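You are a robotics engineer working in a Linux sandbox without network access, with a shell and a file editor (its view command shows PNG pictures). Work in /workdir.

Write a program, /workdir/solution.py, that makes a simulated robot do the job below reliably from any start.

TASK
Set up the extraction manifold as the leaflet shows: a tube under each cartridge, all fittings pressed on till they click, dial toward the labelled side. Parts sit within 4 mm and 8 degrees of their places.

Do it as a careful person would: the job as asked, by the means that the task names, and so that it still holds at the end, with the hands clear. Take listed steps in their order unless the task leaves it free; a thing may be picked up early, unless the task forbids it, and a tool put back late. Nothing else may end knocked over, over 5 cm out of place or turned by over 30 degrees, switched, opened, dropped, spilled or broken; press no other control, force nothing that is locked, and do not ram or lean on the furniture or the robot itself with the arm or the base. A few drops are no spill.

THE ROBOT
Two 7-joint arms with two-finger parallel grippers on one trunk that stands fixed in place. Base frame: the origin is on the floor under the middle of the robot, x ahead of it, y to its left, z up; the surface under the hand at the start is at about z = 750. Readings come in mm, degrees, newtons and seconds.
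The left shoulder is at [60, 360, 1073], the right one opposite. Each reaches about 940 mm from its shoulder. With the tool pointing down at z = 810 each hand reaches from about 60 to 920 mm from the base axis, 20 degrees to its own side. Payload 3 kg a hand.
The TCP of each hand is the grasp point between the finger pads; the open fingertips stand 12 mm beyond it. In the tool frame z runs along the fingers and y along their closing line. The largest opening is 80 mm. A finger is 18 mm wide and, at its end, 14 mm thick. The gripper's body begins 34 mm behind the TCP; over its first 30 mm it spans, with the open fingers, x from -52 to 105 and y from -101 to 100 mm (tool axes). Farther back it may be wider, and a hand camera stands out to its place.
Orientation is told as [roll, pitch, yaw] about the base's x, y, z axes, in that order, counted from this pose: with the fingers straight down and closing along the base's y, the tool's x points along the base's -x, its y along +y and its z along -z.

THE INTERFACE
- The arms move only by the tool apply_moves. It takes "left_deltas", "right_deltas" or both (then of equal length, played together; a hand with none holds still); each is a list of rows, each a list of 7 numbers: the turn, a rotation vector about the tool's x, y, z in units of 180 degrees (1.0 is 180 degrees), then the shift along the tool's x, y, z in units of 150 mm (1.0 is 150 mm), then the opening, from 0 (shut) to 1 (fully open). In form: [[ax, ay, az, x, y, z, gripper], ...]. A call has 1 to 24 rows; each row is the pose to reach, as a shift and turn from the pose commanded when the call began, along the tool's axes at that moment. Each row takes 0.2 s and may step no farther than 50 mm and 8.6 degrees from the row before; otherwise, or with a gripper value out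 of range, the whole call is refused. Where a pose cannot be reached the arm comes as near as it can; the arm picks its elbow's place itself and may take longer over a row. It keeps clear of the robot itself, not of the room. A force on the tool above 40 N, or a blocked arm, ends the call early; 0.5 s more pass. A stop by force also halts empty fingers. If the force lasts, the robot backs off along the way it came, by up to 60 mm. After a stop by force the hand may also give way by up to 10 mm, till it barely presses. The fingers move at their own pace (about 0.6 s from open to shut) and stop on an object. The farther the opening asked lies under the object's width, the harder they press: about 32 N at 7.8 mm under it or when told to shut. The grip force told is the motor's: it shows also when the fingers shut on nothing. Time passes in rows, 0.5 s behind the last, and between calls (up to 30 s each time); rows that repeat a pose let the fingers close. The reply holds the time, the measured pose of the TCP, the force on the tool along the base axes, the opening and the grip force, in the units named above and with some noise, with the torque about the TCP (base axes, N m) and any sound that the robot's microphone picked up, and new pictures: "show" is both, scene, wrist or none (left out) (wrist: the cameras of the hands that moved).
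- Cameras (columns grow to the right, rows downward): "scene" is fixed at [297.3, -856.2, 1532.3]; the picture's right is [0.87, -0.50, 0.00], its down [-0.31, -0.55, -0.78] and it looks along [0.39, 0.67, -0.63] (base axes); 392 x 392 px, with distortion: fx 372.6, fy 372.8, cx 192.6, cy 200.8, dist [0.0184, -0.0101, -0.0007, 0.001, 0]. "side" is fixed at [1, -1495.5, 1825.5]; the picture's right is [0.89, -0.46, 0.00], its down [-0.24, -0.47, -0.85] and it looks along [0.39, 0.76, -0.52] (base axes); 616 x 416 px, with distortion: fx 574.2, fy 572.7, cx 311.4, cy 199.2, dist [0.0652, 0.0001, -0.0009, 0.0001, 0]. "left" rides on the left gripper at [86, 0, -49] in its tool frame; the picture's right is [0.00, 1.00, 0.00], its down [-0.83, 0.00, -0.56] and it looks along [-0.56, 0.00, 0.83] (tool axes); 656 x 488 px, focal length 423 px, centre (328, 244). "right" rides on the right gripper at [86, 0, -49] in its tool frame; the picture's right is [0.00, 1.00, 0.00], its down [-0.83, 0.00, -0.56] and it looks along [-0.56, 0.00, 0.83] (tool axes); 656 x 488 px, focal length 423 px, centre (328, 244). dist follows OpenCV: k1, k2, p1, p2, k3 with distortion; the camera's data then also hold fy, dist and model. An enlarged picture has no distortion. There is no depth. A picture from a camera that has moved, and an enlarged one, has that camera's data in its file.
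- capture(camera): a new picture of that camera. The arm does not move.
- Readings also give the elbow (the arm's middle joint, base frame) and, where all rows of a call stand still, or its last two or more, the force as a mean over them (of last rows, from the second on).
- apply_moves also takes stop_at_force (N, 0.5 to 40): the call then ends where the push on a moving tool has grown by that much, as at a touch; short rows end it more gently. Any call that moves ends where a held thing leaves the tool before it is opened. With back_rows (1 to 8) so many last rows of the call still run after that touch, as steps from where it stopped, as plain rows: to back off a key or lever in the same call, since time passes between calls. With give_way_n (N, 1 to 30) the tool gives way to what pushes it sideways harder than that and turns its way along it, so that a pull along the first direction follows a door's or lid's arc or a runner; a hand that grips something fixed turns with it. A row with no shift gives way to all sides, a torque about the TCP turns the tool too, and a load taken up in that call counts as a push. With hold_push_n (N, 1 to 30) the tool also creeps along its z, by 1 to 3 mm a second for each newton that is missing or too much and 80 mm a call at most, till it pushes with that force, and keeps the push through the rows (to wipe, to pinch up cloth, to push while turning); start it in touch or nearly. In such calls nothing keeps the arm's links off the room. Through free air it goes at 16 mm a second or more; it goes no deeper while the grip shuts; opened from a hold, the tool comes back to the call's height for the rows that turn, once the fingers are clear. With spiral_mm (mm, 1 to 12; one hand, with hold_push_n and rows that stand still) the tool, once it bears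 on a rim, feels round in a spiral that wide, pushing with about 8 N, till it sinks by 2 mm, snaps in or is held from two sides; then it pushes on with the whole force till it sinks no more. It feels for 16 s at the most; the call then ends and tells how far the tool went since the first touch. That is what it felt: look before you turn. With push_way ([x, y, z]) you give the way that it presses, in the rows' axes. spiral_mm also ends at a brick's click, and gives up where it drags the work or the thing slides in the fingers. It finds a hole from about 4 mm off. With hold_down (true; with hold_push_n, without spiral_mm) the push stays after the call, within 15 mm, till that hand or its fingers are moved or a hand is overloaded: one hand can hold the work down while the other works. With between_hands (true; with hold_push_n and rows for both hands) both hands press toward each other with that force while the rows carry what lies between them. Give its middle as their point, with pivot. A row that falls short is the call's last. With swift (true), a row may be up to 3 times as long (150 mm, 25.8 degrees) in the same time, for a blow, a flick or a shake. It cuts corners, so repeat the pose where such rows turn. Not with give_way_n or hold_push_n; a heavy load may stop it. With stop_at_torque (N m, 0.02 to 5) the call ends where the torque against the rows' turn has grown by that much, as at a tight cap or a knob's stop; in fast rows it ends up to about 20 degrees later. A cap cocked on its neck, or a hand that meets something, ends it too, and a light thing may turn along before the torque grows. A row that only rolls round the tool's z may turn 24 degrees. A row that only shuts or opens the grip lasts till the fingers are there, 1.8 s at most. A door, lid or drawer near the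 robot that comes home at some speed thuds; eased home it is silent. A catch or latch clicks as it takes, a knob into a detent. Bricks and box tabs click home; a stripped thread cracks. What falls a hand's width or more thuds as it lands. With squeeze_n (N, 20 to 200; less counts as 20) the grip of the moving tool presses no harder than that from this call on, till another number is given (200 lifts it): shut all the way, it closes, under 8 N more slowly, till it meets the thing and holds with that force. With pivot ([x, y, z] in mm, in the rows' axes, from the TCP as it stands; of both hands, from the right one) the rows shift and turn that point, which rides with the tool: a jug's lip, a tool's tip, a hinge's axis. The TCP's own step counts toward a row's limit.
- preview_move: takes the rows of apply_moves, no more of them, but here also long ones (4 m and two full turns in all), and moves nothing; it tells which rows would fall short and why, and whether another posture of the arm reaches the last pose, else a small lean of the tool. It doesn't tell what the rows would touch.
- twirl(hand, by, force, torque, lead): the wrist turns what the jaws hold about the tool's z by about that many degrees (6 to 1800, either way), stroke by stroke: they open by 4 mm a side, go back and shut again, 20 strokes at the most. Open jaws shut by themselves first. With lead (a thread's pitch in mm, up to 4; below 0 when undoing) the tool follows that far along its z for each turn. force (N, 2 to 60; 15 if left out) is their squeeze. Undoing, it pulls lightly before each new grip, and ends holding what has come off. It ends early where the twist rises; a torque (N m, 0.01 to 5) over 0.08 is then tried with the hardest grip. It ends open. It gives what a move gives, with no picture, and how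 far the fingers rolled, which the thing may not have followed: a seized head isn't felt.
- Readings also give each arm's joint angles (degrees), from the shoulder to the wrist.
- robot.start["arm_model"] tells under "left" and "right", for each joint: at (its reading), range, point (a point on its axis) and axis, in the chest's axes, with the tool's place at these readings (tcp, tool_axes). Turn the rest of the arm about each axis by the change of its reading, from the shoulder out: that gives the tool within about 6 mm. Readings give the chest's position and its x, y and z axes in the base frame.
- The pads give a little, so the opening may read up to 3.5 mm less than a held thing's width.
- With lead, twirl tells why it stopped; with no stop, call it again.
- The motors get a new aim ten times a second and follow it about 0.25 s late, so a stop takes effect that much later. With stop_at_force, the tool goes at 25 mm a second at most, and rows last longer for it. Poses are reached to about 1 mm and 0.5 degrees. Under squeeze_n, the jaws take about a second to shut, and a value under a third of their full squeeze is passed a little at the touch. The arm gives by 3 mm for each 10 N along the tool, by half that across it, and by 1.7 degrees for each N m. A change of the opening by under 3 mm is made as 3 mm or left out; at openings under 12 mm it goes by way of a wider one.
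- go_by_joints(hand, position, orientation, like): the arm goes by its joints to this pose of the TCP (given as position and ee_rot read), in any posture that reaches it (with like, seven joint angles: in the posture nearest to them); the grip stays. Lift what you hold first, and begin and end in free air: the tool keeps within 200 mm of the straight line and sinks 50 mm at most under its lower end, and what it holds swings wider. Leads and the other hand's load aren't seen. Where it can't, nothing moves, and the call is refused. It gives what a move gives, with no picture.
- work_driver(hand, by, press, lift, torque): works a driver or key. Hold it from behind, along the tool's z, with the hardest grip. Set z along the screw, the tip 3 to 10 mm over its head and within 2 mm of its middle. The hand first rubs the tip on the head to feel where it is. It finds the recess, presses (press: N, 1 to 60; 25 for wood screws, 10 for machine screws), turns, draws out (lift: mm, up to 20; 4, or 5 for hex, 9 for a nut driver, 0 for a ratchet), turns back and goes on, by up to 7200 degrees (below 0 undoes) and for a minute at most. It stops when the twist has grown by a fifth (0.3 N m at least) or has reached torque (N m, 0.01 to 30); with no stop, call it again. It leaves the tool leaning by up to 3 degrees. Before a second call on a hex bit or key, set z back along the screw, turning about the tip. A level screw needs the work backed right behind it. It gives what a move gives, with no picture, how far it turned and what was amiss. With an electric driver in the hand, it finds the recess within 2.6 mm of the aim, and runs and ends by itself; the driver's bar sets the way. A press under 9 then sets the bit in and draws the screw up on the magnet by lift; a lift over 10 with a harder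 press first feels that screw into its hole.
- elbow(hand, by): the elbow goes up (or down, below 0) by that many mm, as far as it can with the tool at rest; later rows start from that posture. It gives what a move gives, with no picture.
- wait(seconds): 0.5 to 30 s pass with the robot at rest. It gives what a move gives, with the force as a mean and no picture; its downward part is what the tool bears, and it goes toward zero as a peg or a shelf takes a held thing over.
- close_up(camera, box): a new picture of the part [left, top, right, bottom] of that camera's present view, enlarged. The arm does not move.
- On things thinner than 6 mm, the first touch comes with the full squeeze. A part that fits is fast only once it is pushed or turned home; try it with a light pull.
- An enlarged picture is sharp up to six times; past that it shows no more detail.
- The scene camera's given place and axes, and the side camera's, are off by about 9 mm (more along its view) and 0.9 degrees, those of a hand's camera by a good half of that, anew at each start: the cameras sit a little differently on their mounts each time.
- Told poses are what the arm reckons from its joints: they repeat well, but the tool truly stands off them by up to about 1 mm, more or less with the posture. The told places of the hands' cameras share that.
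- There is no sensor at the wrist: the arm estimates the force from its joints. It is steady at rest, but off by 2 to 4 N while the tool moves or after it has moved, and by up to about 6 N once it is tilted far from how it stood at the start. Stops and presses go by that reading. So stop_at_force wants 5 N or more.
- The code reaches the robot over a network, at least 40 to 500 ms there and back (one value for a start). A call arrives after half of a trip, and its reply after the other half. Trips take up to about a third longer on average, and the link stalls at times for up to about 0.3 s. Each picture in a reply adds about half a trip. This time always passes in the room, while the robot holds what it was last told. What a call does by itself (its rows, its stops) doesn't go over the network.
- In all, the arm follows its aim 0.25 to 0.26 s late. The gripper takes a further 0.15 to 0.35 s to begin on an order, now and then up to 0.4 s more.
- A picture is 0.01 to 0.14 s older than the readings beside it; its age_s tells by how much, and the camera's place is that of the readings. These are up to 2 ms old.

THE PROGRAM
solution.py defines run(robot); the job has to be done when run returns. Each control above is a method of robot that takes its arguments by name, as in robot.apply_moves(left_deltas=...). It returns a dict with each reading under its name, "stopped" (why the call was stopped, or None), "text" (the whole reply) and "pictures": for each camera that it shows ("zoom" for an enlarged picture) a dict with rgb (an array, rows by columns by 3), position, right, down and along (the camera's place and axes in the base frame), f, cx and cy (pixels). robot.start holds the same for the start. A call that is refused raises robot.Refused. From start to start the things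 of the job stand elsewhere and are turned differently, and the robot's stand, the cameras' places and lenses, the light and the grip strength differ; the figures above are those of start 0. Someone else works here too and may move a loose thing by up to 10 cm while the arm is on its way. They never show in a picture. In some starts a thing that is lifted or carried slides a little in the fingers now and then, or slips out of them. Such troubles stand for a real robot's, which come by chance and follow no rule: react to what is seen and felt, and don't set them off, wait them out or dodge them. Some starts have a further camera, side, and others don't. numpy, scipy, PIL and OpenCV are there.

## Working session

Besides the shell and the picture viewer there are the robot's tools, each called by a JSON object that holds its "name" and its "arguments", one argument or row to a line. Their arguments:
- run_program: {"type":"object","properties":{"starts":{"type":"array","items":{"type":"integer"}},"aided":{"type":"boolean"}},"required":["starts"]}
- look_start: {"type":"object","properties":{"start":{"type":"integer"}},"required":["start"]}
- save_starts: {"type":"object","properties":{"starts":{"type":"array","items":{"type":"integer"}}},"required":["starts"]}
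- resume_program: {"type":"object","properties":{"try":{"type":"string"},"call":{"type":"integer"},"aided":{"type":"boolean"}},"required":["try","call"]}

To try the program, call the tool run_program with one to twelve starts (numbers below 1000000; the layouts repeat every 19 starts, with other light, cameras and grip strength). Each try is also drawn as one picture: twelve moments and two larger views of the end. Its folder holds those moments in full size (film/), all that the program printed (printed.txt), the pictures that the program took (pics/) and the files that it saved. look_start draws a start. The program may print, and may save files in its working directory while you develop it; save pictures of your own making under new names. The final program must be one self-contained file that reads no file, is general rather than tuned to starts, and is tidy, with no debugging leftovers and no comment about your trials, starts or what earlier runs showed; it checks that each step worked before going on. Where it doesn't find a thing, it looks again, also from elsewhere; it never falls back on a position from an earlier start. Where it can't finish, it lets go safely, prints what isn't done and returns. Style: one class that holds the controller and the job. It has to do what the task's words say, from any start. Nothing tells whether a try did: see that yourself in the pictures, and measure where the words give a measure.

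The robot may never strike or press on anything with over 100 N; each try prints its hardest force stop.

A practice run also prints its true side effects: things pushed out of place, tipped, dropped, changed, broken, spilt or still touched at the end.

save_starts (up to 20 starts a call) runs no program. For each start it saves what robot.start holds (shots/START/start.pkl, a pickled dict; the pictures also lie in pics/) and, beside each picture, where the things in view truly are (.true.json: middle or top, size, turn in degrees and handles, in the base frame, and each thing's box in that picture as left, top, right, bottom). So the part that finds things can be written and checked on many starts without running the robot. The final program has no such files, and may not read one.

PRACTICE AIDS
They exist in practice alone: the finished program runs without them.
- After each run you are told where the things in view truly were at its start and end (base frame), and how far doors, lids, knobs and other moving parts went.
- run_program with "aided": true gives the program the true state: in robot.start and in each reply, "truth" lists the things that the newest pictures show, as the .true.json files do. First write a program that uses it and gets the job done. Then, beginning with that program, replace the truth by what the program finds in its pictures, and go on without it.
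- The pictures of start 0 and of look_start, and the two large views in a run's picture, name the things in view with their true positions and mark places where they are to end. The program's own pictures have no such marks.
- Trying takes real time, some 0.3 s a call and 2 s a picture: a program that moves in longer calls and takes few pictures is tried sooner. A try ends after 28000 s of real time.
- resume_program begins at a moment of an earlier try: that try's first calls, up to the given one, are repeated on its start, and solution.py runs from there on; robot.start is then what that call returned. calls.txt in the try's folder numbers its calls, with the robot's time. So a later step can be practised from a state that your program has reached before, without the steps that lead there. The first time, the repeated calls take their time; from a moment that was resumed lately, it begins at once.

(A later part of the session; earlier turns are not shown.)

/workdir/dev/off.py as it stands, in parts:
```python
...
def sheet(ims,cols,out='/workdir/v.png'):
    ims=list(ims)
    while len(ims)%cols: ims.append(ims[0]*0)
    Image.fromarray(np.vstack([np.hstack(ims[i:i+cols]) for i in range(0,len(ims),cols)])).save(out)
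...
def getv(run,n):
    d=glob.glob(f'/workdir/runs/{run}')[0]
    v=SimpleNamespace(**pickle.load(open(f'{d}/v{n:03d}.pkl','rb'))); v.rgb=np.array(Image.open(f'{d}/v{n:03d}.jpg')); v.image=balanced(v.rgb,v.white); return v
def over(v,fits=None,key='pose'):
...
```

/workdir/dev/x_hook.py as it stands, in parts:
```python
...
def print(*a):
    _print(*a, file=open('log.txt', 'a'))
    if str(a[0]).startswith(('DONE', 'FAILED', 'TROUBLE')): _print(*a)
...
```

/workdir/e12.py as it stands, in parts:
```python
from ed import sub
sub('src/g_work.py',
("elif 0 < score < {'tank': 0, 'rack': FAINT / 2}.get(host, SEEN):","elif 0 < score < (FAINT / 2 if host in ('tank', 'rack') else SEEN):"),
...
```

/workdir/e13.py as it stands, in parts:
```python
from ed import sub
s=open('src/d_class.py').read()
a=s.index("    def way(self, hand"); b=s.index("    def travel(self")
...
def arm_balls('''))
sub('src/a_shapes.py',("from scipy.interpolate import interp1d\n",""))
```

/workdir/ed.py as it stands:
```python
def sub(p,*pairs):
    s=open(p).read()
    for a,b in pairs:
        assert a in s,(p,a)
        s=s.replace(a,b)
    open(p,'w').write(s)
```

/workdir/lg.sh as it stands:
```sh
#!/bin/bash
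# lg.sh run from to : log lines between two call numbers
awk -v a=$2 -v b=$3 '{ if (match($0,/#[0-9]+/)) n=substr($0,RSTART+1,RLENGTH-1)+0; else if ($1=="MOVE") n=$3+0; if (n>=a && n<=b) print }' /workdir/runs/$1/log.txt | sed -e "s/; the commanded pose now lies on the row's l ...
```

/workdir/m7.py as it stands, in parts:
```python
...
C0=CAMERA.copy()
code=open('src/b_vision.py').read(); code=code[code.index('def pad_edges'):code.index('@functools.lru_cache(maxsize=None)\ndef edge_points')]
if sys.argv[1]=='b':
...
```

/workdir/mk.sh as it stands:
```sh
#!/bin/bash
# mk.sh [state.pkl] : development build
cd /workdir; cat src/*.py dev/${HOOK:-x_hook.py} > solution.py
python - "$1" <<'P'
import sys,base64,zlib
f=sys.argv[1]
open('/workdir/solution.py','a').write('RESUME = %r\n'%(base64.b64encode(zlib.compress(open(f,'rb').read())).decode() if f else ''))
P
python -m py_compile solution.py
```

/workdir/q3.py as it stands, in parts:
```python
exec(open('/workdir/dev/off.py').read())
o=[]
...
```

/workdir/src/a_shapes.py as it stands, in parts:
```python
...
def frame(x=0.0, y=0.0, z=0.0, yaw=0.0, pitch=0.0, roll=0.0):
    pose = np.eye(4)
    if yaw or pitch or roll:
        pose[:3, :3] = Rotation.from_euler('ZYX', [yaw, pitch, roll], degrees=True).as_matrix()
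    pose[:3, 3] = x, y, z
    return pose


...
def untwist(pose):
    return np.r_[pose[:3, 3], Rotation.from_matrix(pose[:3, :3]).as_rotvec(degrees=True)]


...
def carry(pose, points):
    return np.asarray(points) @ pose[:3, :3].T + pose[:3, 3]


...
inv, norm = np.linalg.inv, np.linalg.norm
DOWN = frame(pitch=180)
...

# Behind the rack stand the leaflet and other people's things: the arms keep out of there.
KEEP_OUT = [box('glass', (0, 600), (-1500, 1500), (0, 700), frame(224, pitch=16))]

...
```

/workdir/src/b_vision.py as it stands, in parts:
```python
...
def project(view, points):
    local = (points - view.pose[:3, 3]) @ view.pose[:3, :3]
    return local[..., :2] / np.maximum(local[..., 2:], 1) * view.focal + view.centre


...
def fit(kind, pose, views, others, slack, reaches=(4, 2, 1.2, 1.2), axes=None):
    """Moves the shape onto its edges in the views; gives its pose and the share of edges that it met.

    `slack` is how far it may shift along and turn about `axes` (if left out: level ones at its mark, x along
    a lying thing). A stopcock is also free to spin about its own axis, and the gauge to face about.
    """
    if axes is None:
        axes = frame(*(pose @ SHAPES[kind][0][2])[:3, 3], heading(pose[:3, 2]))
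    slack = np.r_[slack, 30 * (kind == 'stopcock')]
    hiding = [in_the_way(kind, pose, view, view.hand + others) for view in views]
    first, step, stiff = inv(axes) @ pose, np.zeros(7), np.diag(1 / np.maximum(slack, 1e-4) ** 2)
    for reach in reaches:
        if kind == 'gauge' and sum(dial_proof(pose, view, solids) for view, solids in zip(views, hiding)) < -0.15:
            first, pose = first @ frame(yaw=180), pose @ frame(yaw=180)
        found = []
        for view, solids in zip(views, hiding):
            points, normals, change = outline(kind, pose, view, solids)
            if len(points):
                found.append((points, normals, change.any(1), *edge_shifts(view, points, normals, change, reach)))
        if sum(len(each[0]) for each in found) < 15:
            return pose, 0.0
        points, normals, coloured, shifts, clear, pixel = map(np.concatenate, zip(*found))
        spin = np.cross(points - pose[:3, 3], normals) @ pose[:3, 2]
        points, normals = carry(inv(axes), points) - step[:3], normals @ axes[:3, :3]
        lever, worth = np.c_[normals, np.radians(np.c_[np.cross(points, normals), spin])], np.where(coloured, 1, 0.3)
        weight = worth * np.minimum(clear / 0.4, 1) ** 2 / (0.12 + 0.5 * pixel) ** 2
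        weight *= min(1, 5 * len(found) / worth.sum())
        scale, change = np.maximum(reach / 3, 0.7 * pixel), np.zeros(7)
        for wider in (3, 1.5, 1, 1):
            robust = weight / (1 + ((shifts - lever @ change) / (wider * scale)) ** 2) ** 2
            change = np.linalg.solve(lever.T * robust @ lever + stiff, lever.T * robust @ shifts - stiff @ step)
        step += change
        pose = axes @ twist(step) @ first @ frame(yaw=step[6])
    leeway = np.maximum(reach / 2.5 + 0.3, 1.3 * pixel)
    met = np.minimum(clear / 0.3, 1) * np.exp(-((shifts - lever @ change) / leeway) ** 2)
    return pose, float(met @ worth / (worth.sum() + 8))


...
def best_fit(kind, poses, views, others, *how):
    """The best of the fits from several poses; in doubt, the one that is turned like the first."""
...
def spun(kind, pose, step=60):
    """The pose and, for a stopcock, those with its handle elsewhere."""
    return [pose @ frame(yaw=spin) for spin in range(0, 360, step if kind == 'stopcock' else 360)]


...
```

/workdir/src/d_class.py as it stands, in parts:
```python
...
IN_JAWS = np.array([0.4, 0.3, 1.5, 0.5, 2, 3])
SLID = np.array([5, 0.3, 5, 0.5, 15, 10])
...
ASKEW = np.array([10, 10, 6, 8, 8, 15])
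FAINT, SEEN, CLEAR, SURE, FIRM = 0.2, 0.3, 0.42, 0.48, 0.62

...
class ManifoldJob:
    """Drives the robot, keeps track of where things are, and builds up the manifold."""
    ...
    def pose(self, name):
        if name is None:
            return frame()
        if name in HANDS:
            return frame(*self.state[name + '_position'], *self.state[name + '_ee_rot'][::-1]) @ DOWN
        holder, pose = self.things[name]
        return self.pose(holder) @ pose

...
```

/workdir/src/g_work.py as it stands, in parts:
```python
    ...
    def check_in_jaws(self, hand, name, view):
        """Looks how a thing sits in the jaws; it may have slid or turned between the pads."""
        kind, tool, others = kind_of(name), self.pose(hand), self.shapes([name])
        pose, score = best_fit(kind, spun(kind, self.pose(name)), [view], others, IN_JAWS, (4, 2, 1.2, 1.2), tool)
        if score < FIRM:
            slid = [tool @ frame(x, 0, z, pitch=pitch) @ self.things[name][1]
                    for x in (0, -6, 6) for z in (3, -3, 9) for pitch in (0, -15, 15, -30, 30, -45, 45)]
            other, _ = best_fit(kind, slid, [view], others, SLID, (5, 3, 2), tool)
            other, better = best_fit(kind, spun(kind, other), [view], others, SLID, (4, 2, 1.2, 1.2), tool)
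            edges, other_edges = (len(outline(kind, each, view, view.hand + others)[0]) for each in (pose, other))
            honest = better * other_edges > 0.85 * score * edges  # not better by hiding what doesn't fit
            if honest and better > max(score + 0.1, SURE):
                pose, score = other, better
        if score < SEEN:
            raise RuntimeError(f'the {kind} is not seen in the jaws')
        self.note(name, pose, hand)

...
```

```bash
cd /workdir; export OMP_NUM_THREADS=1; cat > q5.py <<'E'
exec(open('/workdir/dev/off.py').read())
ims=[]
for r,n in (('030_start195',464),('030_start195',466),('030_start195',470),('030_start193',627),('030_start193',629),('030_start193',635),('030_start193',667),('030_start193',671),('030_start193',677)):
    v=getv(r,n); im=cv2.resize(over(v,[v.fits[-1]] if n in(667,677,635) else None),(500,372),interpolation=cv2.INTER_AREA); cv2.putText(im,'%s %d'%(r[-3:],n),(3,14),0,0.5,(255,0,0),1); ims.append(im)
sheet(ims,3)
E
python q5.py; W=150 ./lg.sh 030_start196 668 682 | grep -v 'joints\| l n'
```

```text
 #668 t1261 r n16 sw p[659.4 -13.5 888.3] F[ 1.1 -0.3 0.4] o52.2 g0 
 fit v669 gauge 0.77 d[0.9 0.2 0. ] r[-0.1 -0. 0.2]
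 #670 t1263 r n3 p[657. -13. 854.] F[-1.3 -1.8 1. ] o52.2 g0 
 #671 t1265 r n5 {F10} p[652.6 -13.6 828.8] F[-0.8 -0.7 0.5] o52.2 g0 
 #672 t1267 r n1 p[652.7 -13.7 828.9] F[-1.1 -0.6 0.7] o40.8 g37 
 #673 t1273 r n24 sw p[ 667.6 -231.9 971.6] F[ 0.2 -2.9 -1.1] o40.5 g36 
 #674 t1274 r n1 sw p[ 667.1 -232.5 957.1] F[-1. -1.2 0.2] o40.5 g36 
 fit v675 gauge 0.65 d[ 0.4 0.1 -1.1] r[-0.1 -0.9 -0. ]
 fit v675 lid 0.64 d[ 0.7 -1. 0.1] r[-0. 0. 0.]
 #676 t1276 r n2 p[ 668.4 -233.1 944.1] F[-0.4 -0.9 0.2] o40.5 g36 
 fit v677 gauge 0.72 d[ 0.2 -0.2 0.2] r[ 0.1 -0.3 0.6]
 fit v677 lid 0.67 d[ 0.7 -1.3 0.1] r[0. 0. 0.1]
 #678 t1280 r n24 {F24} p[ 670.5 -231.9 939.9] F[ 0.9 -1.1 2.3] o40.5 g35 stopped in row 15: FORCE 
 #679 t1281 r n1 p[ 667.2 -233. 954. ] F[ 1.4 0.2 -0.8] o40.5 g36 
TROUBLE step 18 call 679 the gauge does not go in
 #680 t1282 r n1 p[ 667.3 -233.1 954.2] F[ 1.4 0. -0.5] o40.5 g36 
 #681 t1288 r n24 sw p[647.7 -7.8 928.9] F[-2.1 -1.3 0.1] o40.5 g36 
 #682 t1289 r n2 sw p[647.3 -8.7 885.4] F[ 0.3 -2. -1.3] o40.5 g36 
 fit v683 gauge 0.63 d[-0.4 -1.2 1.7] r[-1.7 0.3 -0.9]
 fit v683 rack 0.53 d[0.6 0.6 0. ] r[-0. -0. 0.]
```

View /workdir/v.png

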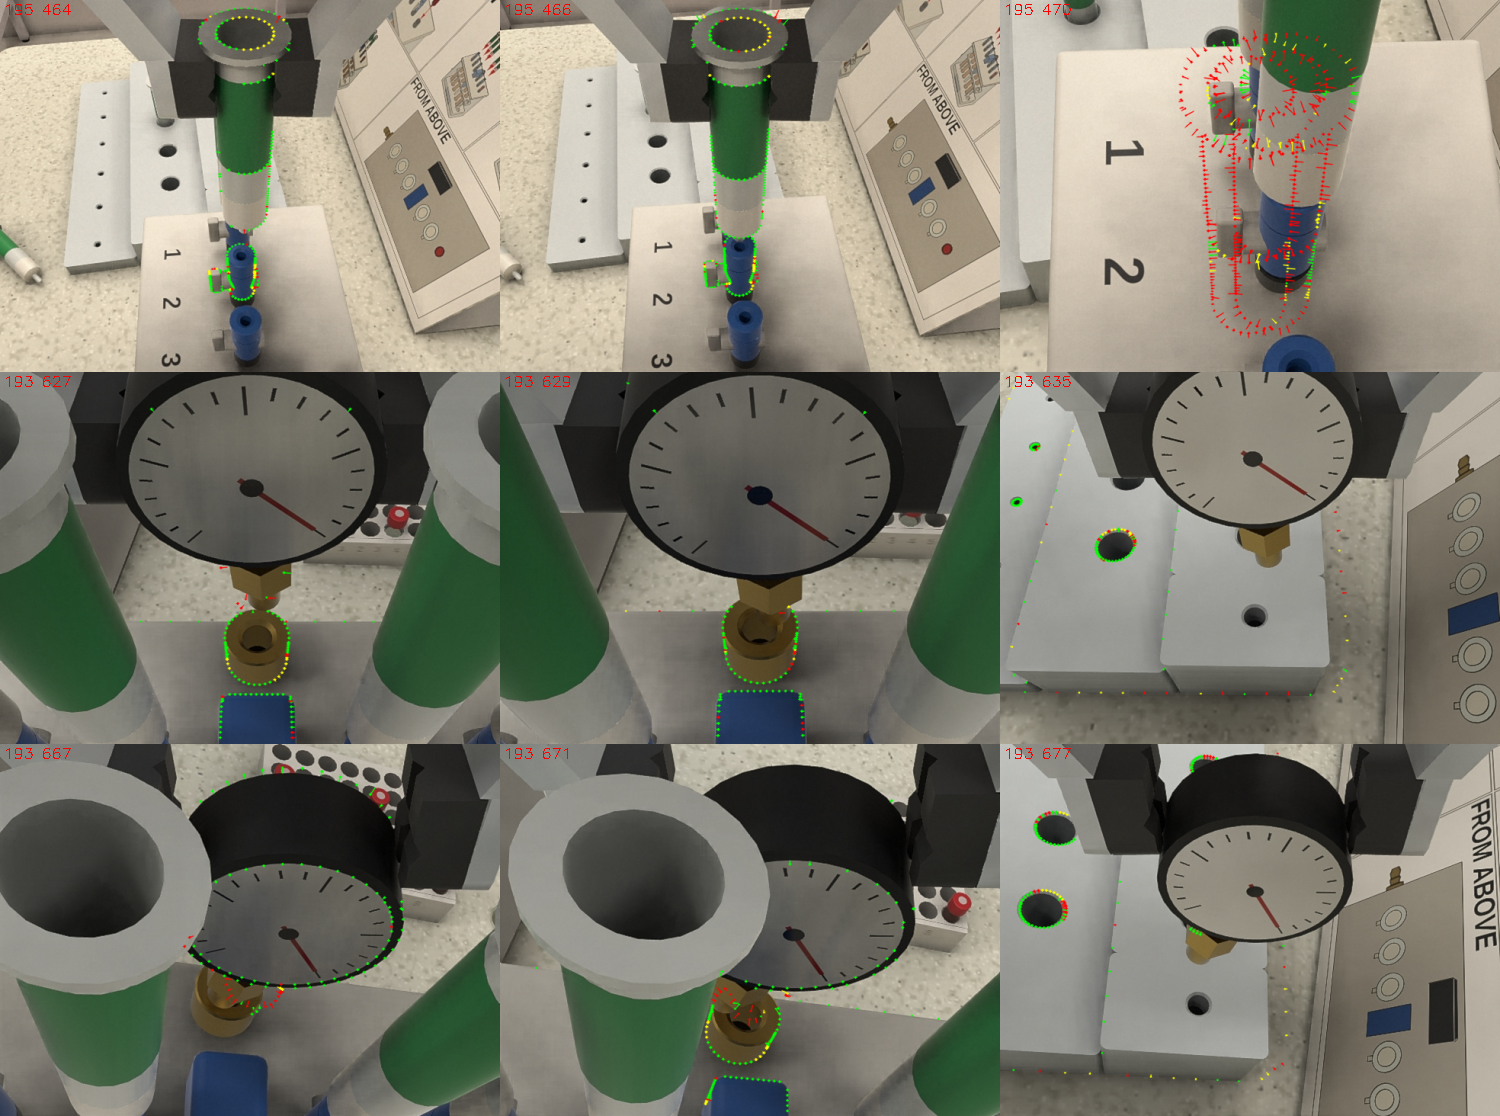

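```bash
cd /workdir; export OMP_NUM_THREADS=1; python - <<'E'
import glob,re
for f in sorted(glob.glob('runs/0[12]*/log.txt')+glob.glob('runs/03*/log.txt')):
    L=open(f).read().split('\n'); last=None
    for i,l in enumerate(L):
        m=re.match(r'  fit v(\d+) (cartridge|gauge) (\S+) d\[([^\]]*)\] r\[([^\]]*)\]',l)
        if m and L[i-1].startswith('  fit v'+m[1]+' '+m[2]) and float(m[3])>0.55:
            d=list(map(float,m[4].split()))
            if abs(d[2])>4 and last!=m[1]:
                last=m[1]; nx=[x for x in L[i:i+40] if x.startswith(('MOVE','TROUBLE'))][:2]
                print(f[5:-8],m[1],m[2],m[3],d,m[5],'|',' ; '.join(re.sub(r'MOVE call \d+ t\d+ ','',x)[:44] for x in nx))
E
cat > q5.py <<'E'
exec(open('/workdir/dev/off.py').read())
ims=[]
for r,n in (('030_start195',450),('030_start195',466),('030_start193',615)):
    v=getv(r,n); f=v.fits[0]; c=project(v,carry(f['pose'],(0,0,72))); x,y=c.astype(int)
    im=cv2.copyMakeBorder(v.rgb,150,150,150,150,cv2.BORDER_CONSTANT)[y+150-70:y+150+70,x+150-110:x+150+110][::-1,::-1]
    ims.append(cv2.resize(im,(506,322),interpolation=cv2.INTER_CUBIC))
sheet(ims,3)
E
python q5.py
```

```text
014_start7 72 cartridge 0.76 [0.2, -0.4, 5.5] 3.9 4.4 0.2 | 
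022_start123 495 cartridge 0.83 [-0.3, -0.1, -9.1] 0.4 0.  2.6 | step 15: cartridge 5 right 73/-0>71/0 to sto ; step 16: cartridge 4 left -159/51>-90/-35 to
025_start142 613 gauge 0.77 [-1.1, 1.6, 5.8] -1.2 -0.5  0.2 | step 18: gauge 1 right 24/16r-16>-7/15r-16 t
027_start151 224 gauge 0.67 [-16.2, 7.4, 6.3]  9.6 19.3  0.8 | step 6: gauge 1 left -30/-16>-60/-16 to rack ; step 6: lid right 1/0>1/0 to tank [  0.   0.
027_start151 226 gauge 0.59 [1.5, -0.9, 4.2] -1.7 -2.8  0.6 | step 6: gauge 1 left -30/-16>-60/-16 to rack ; step 6: lid right 1/0>1/0 to tank [  0.   0.
027_start151 242 gauge 0.78 [-1.0, 1.6, 4.5] -1.1 -0.7  0.3 | step 6: lid right 1/0>1/0 to tank [  0.   0. ; step 7: stopcock 5 right 102/51>26/-39 to ra
028_start170 217 gauge 0.64 [-21.6, -12.5, 9.5] -16.1  27.7   0.2 | TROUBLE step 6 call 217 no lid can be reache ; step 6: lid right 1/-0>1/-0 to tank [  0.   
028_start176 569 cartridge 0.74 [-1.4, 3.2, 4.1] -2.6 -0.2  0.9 | step 16: cartridge 5 left -45/-0>-81/-0 to s ; step 17: cartridge 3 left -30/-0>-110/-0 to 
030_start193 611 cartridge 0.85 [0.1, 0.2, -8.5]  0.4 -0.   1.3 | step 17: cartridge 3 right 75/0>89/0 to stop ; step 18: gauge 1 right 30/8>2/8 to lid [37. 
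030_start193 635 gauge 0.62 [0.2, -0.9, 4.7] -2.2  0.2  0.5 | step 18: gauge 1 right 85/15r-16>-2/15r-16 t ; step 18: gauge 1 right -2/15r-15>-1/13r-15 t
030_start193 667 gauge 0.74 [-3.2, -4.6, -16.9] -0.1  2.7 -0.7 | step 18: gauge 1 right -2/15r-15>-1/13r-15 t ; TROUBLE step 18 call 673 the gauge does not 
030_start193 677 gauge 0.70 [-1.1, -3.3, 4.5] -4.6 -0.1 -2.2 | TROUBLE step 18 call 682 a thing has slipped ; TROUBLE step 18 call 698 no gauge is to be s
030_start195 462 cartridge 0.81 [-0.3, 0.4, -10.6] 0.7 0.3 3.  | step 14: cartridge 2 right 86/0>81/1 to stop ; TROUBLE step 14 call 470 the cartridge is no
030_start195 668 cartridge 0.79 [-0.2, 1.3, -5.3] -0.7  0.3 -0.6 | step 14: cartridge 4 right 85/-8>57/-7 to st ; TROUBLE step 14 call 670 the stopcock is not
```

View /workdir/v.png

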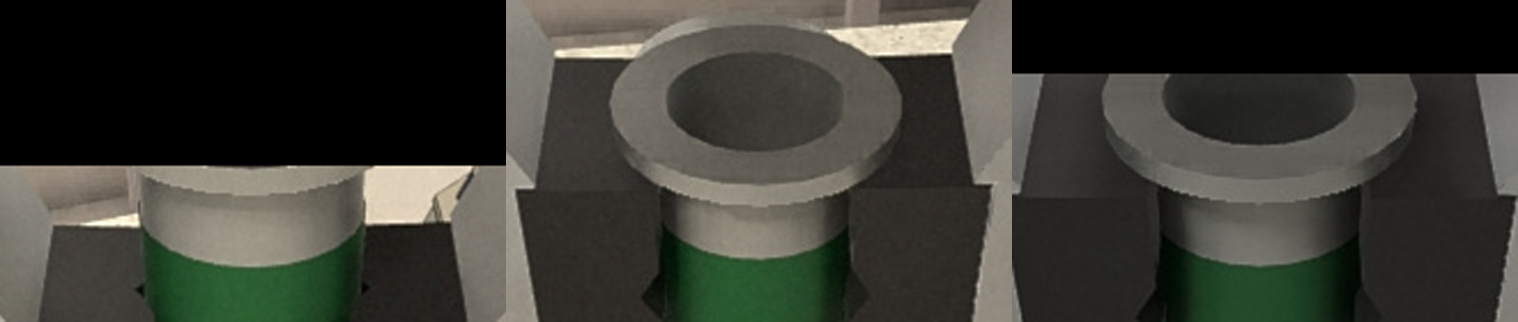

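```bash
cd /workdir; export OMP_NUM_THREADS=1; python - <<'E'
from ed import sub
sub('src/b_vision.py',
('''    a lying thing). A stopcock is also free to spin about its own axis, and the gauge to face about.
    """
    if axes is None:
''','''    a lying thing). A stopcock may also spin about its own axis; the gauge may face about, and roll between the pads.
    """
    pivot, slack = PIVOTS.get(kind, frame()), np.r_[slack, 30 * (kind == 'stopcock')][:7]
    if axes is None:
'''),
("""    slack = np.r_[slack, 30 * (kind == 'stopcock')]
    hiding""","    hiding"),
("""            first, pose = first @ frame(yaw=180), pose @ frame(yaw=180)
""","""            first, pose, step[6] = first @ frame(yaw=180), pose @ frame(yaw=180), -step[6]
"""),
("""        spin = np.cross(points - pose[:3, 3], normals) @ pose[:3, 2]
""","""        spin = np.cross(points - (pose @ pivot)[:3, 3], normals) @ (pose @ pivot)[:3, 2]
"""),
("first @ frame(yaw=step[6])","first @ pivot @ frame(yaw=step[6]) @ inv(pivot)"))
sub('src/a_shapes.py',("""
# Behind the rack stand""","""PIVOTS = {'gauge': frame(z=45, pitch=90)}  # the axis of its round case

# Behind the rack stand"""))
E
cat > q6.py <<'E'
exec(open('/workdir/dev/off.py').read())
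rows=[]
for d in sorted(glob.glob('runs/02[2-9]_*')+glob.glob('runs/03*')):
    L=open(d+'/log.txt').read()
    for n in sorted(set(map(int,re.findall(r'fit v(\d+) gauge',L)))):
        v=getv(d[5:],n); F=[f for f in v.fits if f['kind']=='gauge']
        f=F[0]
        if f['axes'] is None: continue
        host=[g['kind'] for g in v.fits if g['kind']!='gauge']
        v.hand=v.hand[:11]
        o=[]
        for roll in (0,float(sys.argv[1])):
            p,sc=fit('gauge',f['before'],[v],f['others'],np.r_[IN_JAWS,roll],(4,2,1.2,1.2),f['axes']); o.append((p,sc))
        tip=(inv(o[0][0])@o[1][0])[:3,3]
        w=norm(v.hand[0][2][:3,3]-v.hand[1][2][:3,3])-14
        rows.append((d[5:8]+d[-4:],n,host[0] if host else '-',round(w),o[0][1],o[1][1],tip[1],tip[0]))
pickle.dump(rows,open('q6.pkl','wb'))
for host in ('lid','rack'):
  for rim in (True,False):
    t=np.array([r[6] for r in rows if r[2]==host and (r[3]>30)==rim])
    if len(t): print(host,'rim' if rim else 'faces',len(t),'median %.2f'%np.median(t),'abs pct',np.percentile(np.abs(t),[50,75,90,100]))
for r in rows:
    if abs(r[6])>1.0: print('%s %d %s w%d %.2f %.2f y%.1f x%.1f'%r)
E
python q6.py 6
```

```text
lid rim 162 median -0.02 abs pct [0.12 0.25 0.47 6.33]
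rack rim 65 median -0.08 abs pct [0.19 0.38 0.9  5.86]
rack faces 51 median -0.03 abs pct [0.07 0.25 0.42 3.71]
024t132 226 rack w18 0.48 0.53 y1.5 x-0.1
024t134 585 lid w41 0.49 0.55 y-1.7 x-1.0
027t162 643 lid w41 0.56 0.70 y-1.5 x0.2
028t170 217 - w18 0.40 0.44 y2.8 x-0.1
028t177 549 lid w41 0.63 0.82 y-1.8 x0.2
028t177 551 lid w41 0.71 0.82 y-2.2 x0.0
029t185 700 lid w41 0.69 0.70 y1.3 x-0.0
029t188 158 rack w41 0.62 0.73 y-1.0 x0.4
030t193 203 rack w18 0.64 0.56 y3.7 x0.2
030t193 627 lid w41 0.68 0.86 y-2.5 x0.2
030t193 629 lid w41 0.72 0.85 y-2.2 x0.1
030t193 635 rack w41 0.61 0.81 y-4.2 x-0.2
030t193 637 rack w41 0.61 0.82 y-4.1 x0.0
030t193 667 - w38 0.14 0.11 y-5.1 x0.1
030t193 669 lid w38 0.68 0.77 y6.3 x0.1
030t193 671 lid w38 0.71 0.72 y1.3 x-0.1
030t193 677 rack w38 0.54 0.68 y5.8 x-0.0
030t193 679 rack w38 0.63 0.74 y5.7 x-0.0
030t196 675 lid w41 0.66 0.77 y-3.1 x0.1
030t196 677 lid w41 0.73 0.83 y-3.3 x0.1
030t196 683 rack w40 0.64 0.79 y-5.8 x-0.0
030t196 685 rack w40 0.62 0.78 y-5.9 x0.1
```

```bash
cd /workdir; export OMP_NUM_THREADS=1; python - <<'E'
from ed import sub
sub('src/g_work.py',
('''        pose, score = best_fit(kind, spun(kind, self.pose(name)), [view], others, IN_JAWS, (4, 2, 1.2, 1.2), tool)
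''','''        by_rim = kind == 'gauge' and self.state[hand + '_opening'] > 30
        tight, loose = (np.r_[slack, ROLL] if by_rim else slack for slack in (IN_JAWS, SLID))
        pose, score = best_fit(kind, spun(kind, self.pose(name)), [view], others, tight, (4, 2, 1.2, 1.2), tool)
'''),
("others, SLID, (5, 3, 2), tool)","others, loose, (5, 3, 2), tool)"),
("others, SLID, (4, 2, 1.2, 1.2), tool)","others, loose, (4, 2, 1.2, 1.2), tool)"))
sub('src/d_class.py',("""FAINT, SEEN,""","""ROLL = 6  # of the gauge's round case between the pads
FAINT, SEEN,"""))
sub('src/b_vision.py',("""    a lying thing). A stopcock may also spin about its own axis; the gauge may face about, and roll between the pads.
""","""    a lying thing); a seventh number is how far it may spin about its pivot, as a stopcock always may.
    The gauge is faced about if its dial is on the other side.
"""))
E
sed -n 203,245p src/b_vision.py; cat > q7.py <<'E'
exec(open('/workdir/dev/off.py').read())
# the whole check_in_jaws on stored views, chained as in a run
for r,ns in (('030_start193',(627,629)),('030_start193',(635,637)),('030_start193',(667,669,671)),('030_start193',(677,679)),('030_start196',(675,677)),('030_start196',(683,685)),('028_start177',(549,551)),('029_start185',(700,702))):
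    job=ManifoldJob.__new__(ManifoldJob); held=None
    for n in ns:
        v=getv(r,n); f=[f for f in v.fits if f['kind']=='gauge'][0]; v.hand=v.hand[:11]; T=f['axes']
        w=norm(v.hand[0][2][:3,3]-v.hand[1][2][:3,3])-14
        y,p,ro=Rotation.from_matrix((T@DOWN)[:3,:3]).as_euler('ZYX',degrees=True)
        job.state={'right_position':T[:3,3],'right_ee_rot':[ro,p,y],'right_opening':w}
        if held is None: held=first=inv(T)@f['before']
        job.things={'gauge 1':('right',held)}; job.shapes=lambda w=():f['others']
        job.check_in_jaws('right','gauge 1',v); held=job.things['gauge 1'][1]
        print(r[-3:],n,untwist(inv(first)@held))
E
python q7.py
```

```text
def fit(kind, pose, views, others, slack, reaches=(4, 2, 1.2, 1.2), axes=None):
    """Moves the shape onto its edges in the views; gives its pose and the share of edges that it met.

    `slack` is how far it may shift along and turn about `axes` (if left out: level ones at its mark, x along
    a lying thing); a seventh number is how far it may spin about its pivot, as a stopcock always may.
    The gauge is faced about if its dial is on the other side.
    """
    pivot, slack = PIVOTS.get(kind, frame()), np.r_[slack, 30 * (kind == 'stopcock')][:7]
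    if axes is None:
        axes = frame(*(pose @ SHAPES[kind][0][2])[:3, 3], heading(pose[:3, 2]))
    hiding = [in_the_way(kind, pose, view, view.hand + others) for view in views]
    first, step, stiff = inv(axes) @ pose, np.zeros(7), np.diag(1 / np.maximum(slack, 1e-4) ** 2)
    for reach in reaches:
        if kind == 'gauge' and sum(dial_proof(pose, view, solids) for view, solids in zip(views, hiding)) < -0.15:
            first, pose, step[6] = first @ frame(yaw=180), pose @ frame(yaw=180), -step[6]
        found = []
        for view, solids in zip(views, hiding):
            points, normals, change = outline(kind, pose, view, solids)
            if len(points):
                found.append((points, normals, change.any(1), *edge_shifts(view, points, normals, change, reach)))
        if sum(len(each[0]) for each in found) < 15:
            return pose, 0.0
        points, normals, coloured, shifts, clear, pixel = map(np.concatenate, zip(*found))
        spin = np.cross(points - (pose @ pivot)[:3, 3], normals) @ (pose @ pivot)[:3, 2]
        points, normals = carry(inv(axes), points) - step[:3], normals @ axes[:3, :3]
        lever, worth = np.c_[normals, np.radians(np.c_[np.cross(points, normals), spin])], np.where(coloured, 1, 0.3)
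        weight = worth * np.minimum(clear / 0.4, 1) ** 2 / (0.12 + 0.5 * pixel) ** 2
        weight *= min(1, 5 * len(found) / worth.sum())
        scale, change = np.maximum(reach / 3, 0.7 * pixel), np.zeros(7)
        for wider in (3, 1.5, 1, 1):
            robust = weight / (1 + ((shifts - lever @ change) / (wider * scale)) ** 2) ** 2
            change = np.linalg.solve(lever.T * robust @ lever + stiff, lever.T * robust @ shifts - stiff @ step)
        step += change
        pose = axes @ twist(step) @ first @ pivot @ frame(yaw=step[6]) @ inv(pivot)
    leeway = np.maximum(reach / 2.5 + 0.3, 1.3 * pixel)
    met = np.minimum(clear / 0.3, 1) * np.exp(-((shifts - lever @ change) / leeway) ** 2)
    return pose, float(met @ worth / (worth.sum() + 8))


def faint_proof(kind, pose, view, others):
    """How many more of the faint edges of a stopcock's handle, or of a cartridge's ends, are there than are wanting."""
    points, normals, change = outline(kind, pose, view, in_the_way(kind, pose, view, view.hand + others))
193 627 [ 0.96 -2.56 -0.25 -3.16 -1.2  -0.  ]
193 629 [ 0.81 -2.05 -0.13 -2.97 -1.01 -0.76]
193 635 [-1.06 -4.44  1.96 -5.3   1.76  0.89]
193 637 [-1.75 -4.41  1.18 -5.28  2.31  0.56]
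193 667 [ -4.33  -0.11 -19.15   6.58   2.72  -1.17]
193 669 [ -4.25   1.03 -18.98   7.97   2.75  -0.99]
193 671 [ -4.12   2.13 -19.55   9.67   2.51  -0.42]
193 677 [-2.16  6.01  1.64  7.32  2.   -0.82]
193 679 [-3.33  6.65  2.87  7.36  3.22 -2.08]
196 675 [ 0.58 -2.92 -0.98 -3.89 -1.1  -0.07]
196 677 [ 0.8  -3.39 -0.71 -4.19 -1.34  0.51]
196 683 [-1.39 -5.72  2.09 -7.5   1.95 -0.71]
196 685 [-2.22 -5.88  1.53 -7.62  2.67 -0.33]
177 549 [ 0.8  -1.84 -1.69 -2.39 -1.2  -0.09]
177 551 [ 0.58 -2.41 -2.33 -2.85 -1.    0.5 ]
185 700 [ 0.35  1.41  1.5   1.74 -0.16 -0.74]
185 702 [ 0.34  1.06  0.59  1.25 -0.38 -0.03]
```

```bash
cd /workdir && ./mk.sh && wc -l src/*.py solution.py && ls runs | tail -15
```

```text
   229 src/a_shapes.py
   319 src/b_vision.py
   196 src/c_arm.py
   295 src/d_class.py
   150 src/e_find.py
   223 src/f_plan.py
   346 src/g_work.py
  1869 solution.py
  3627 total
029_start187
029_start188
029_start189
030_start190
030_start191
030_start192
030_start193
030_start194
030_start195
030_start196
030_start197
030_start198
030_start199
030_start200
030_start201
```

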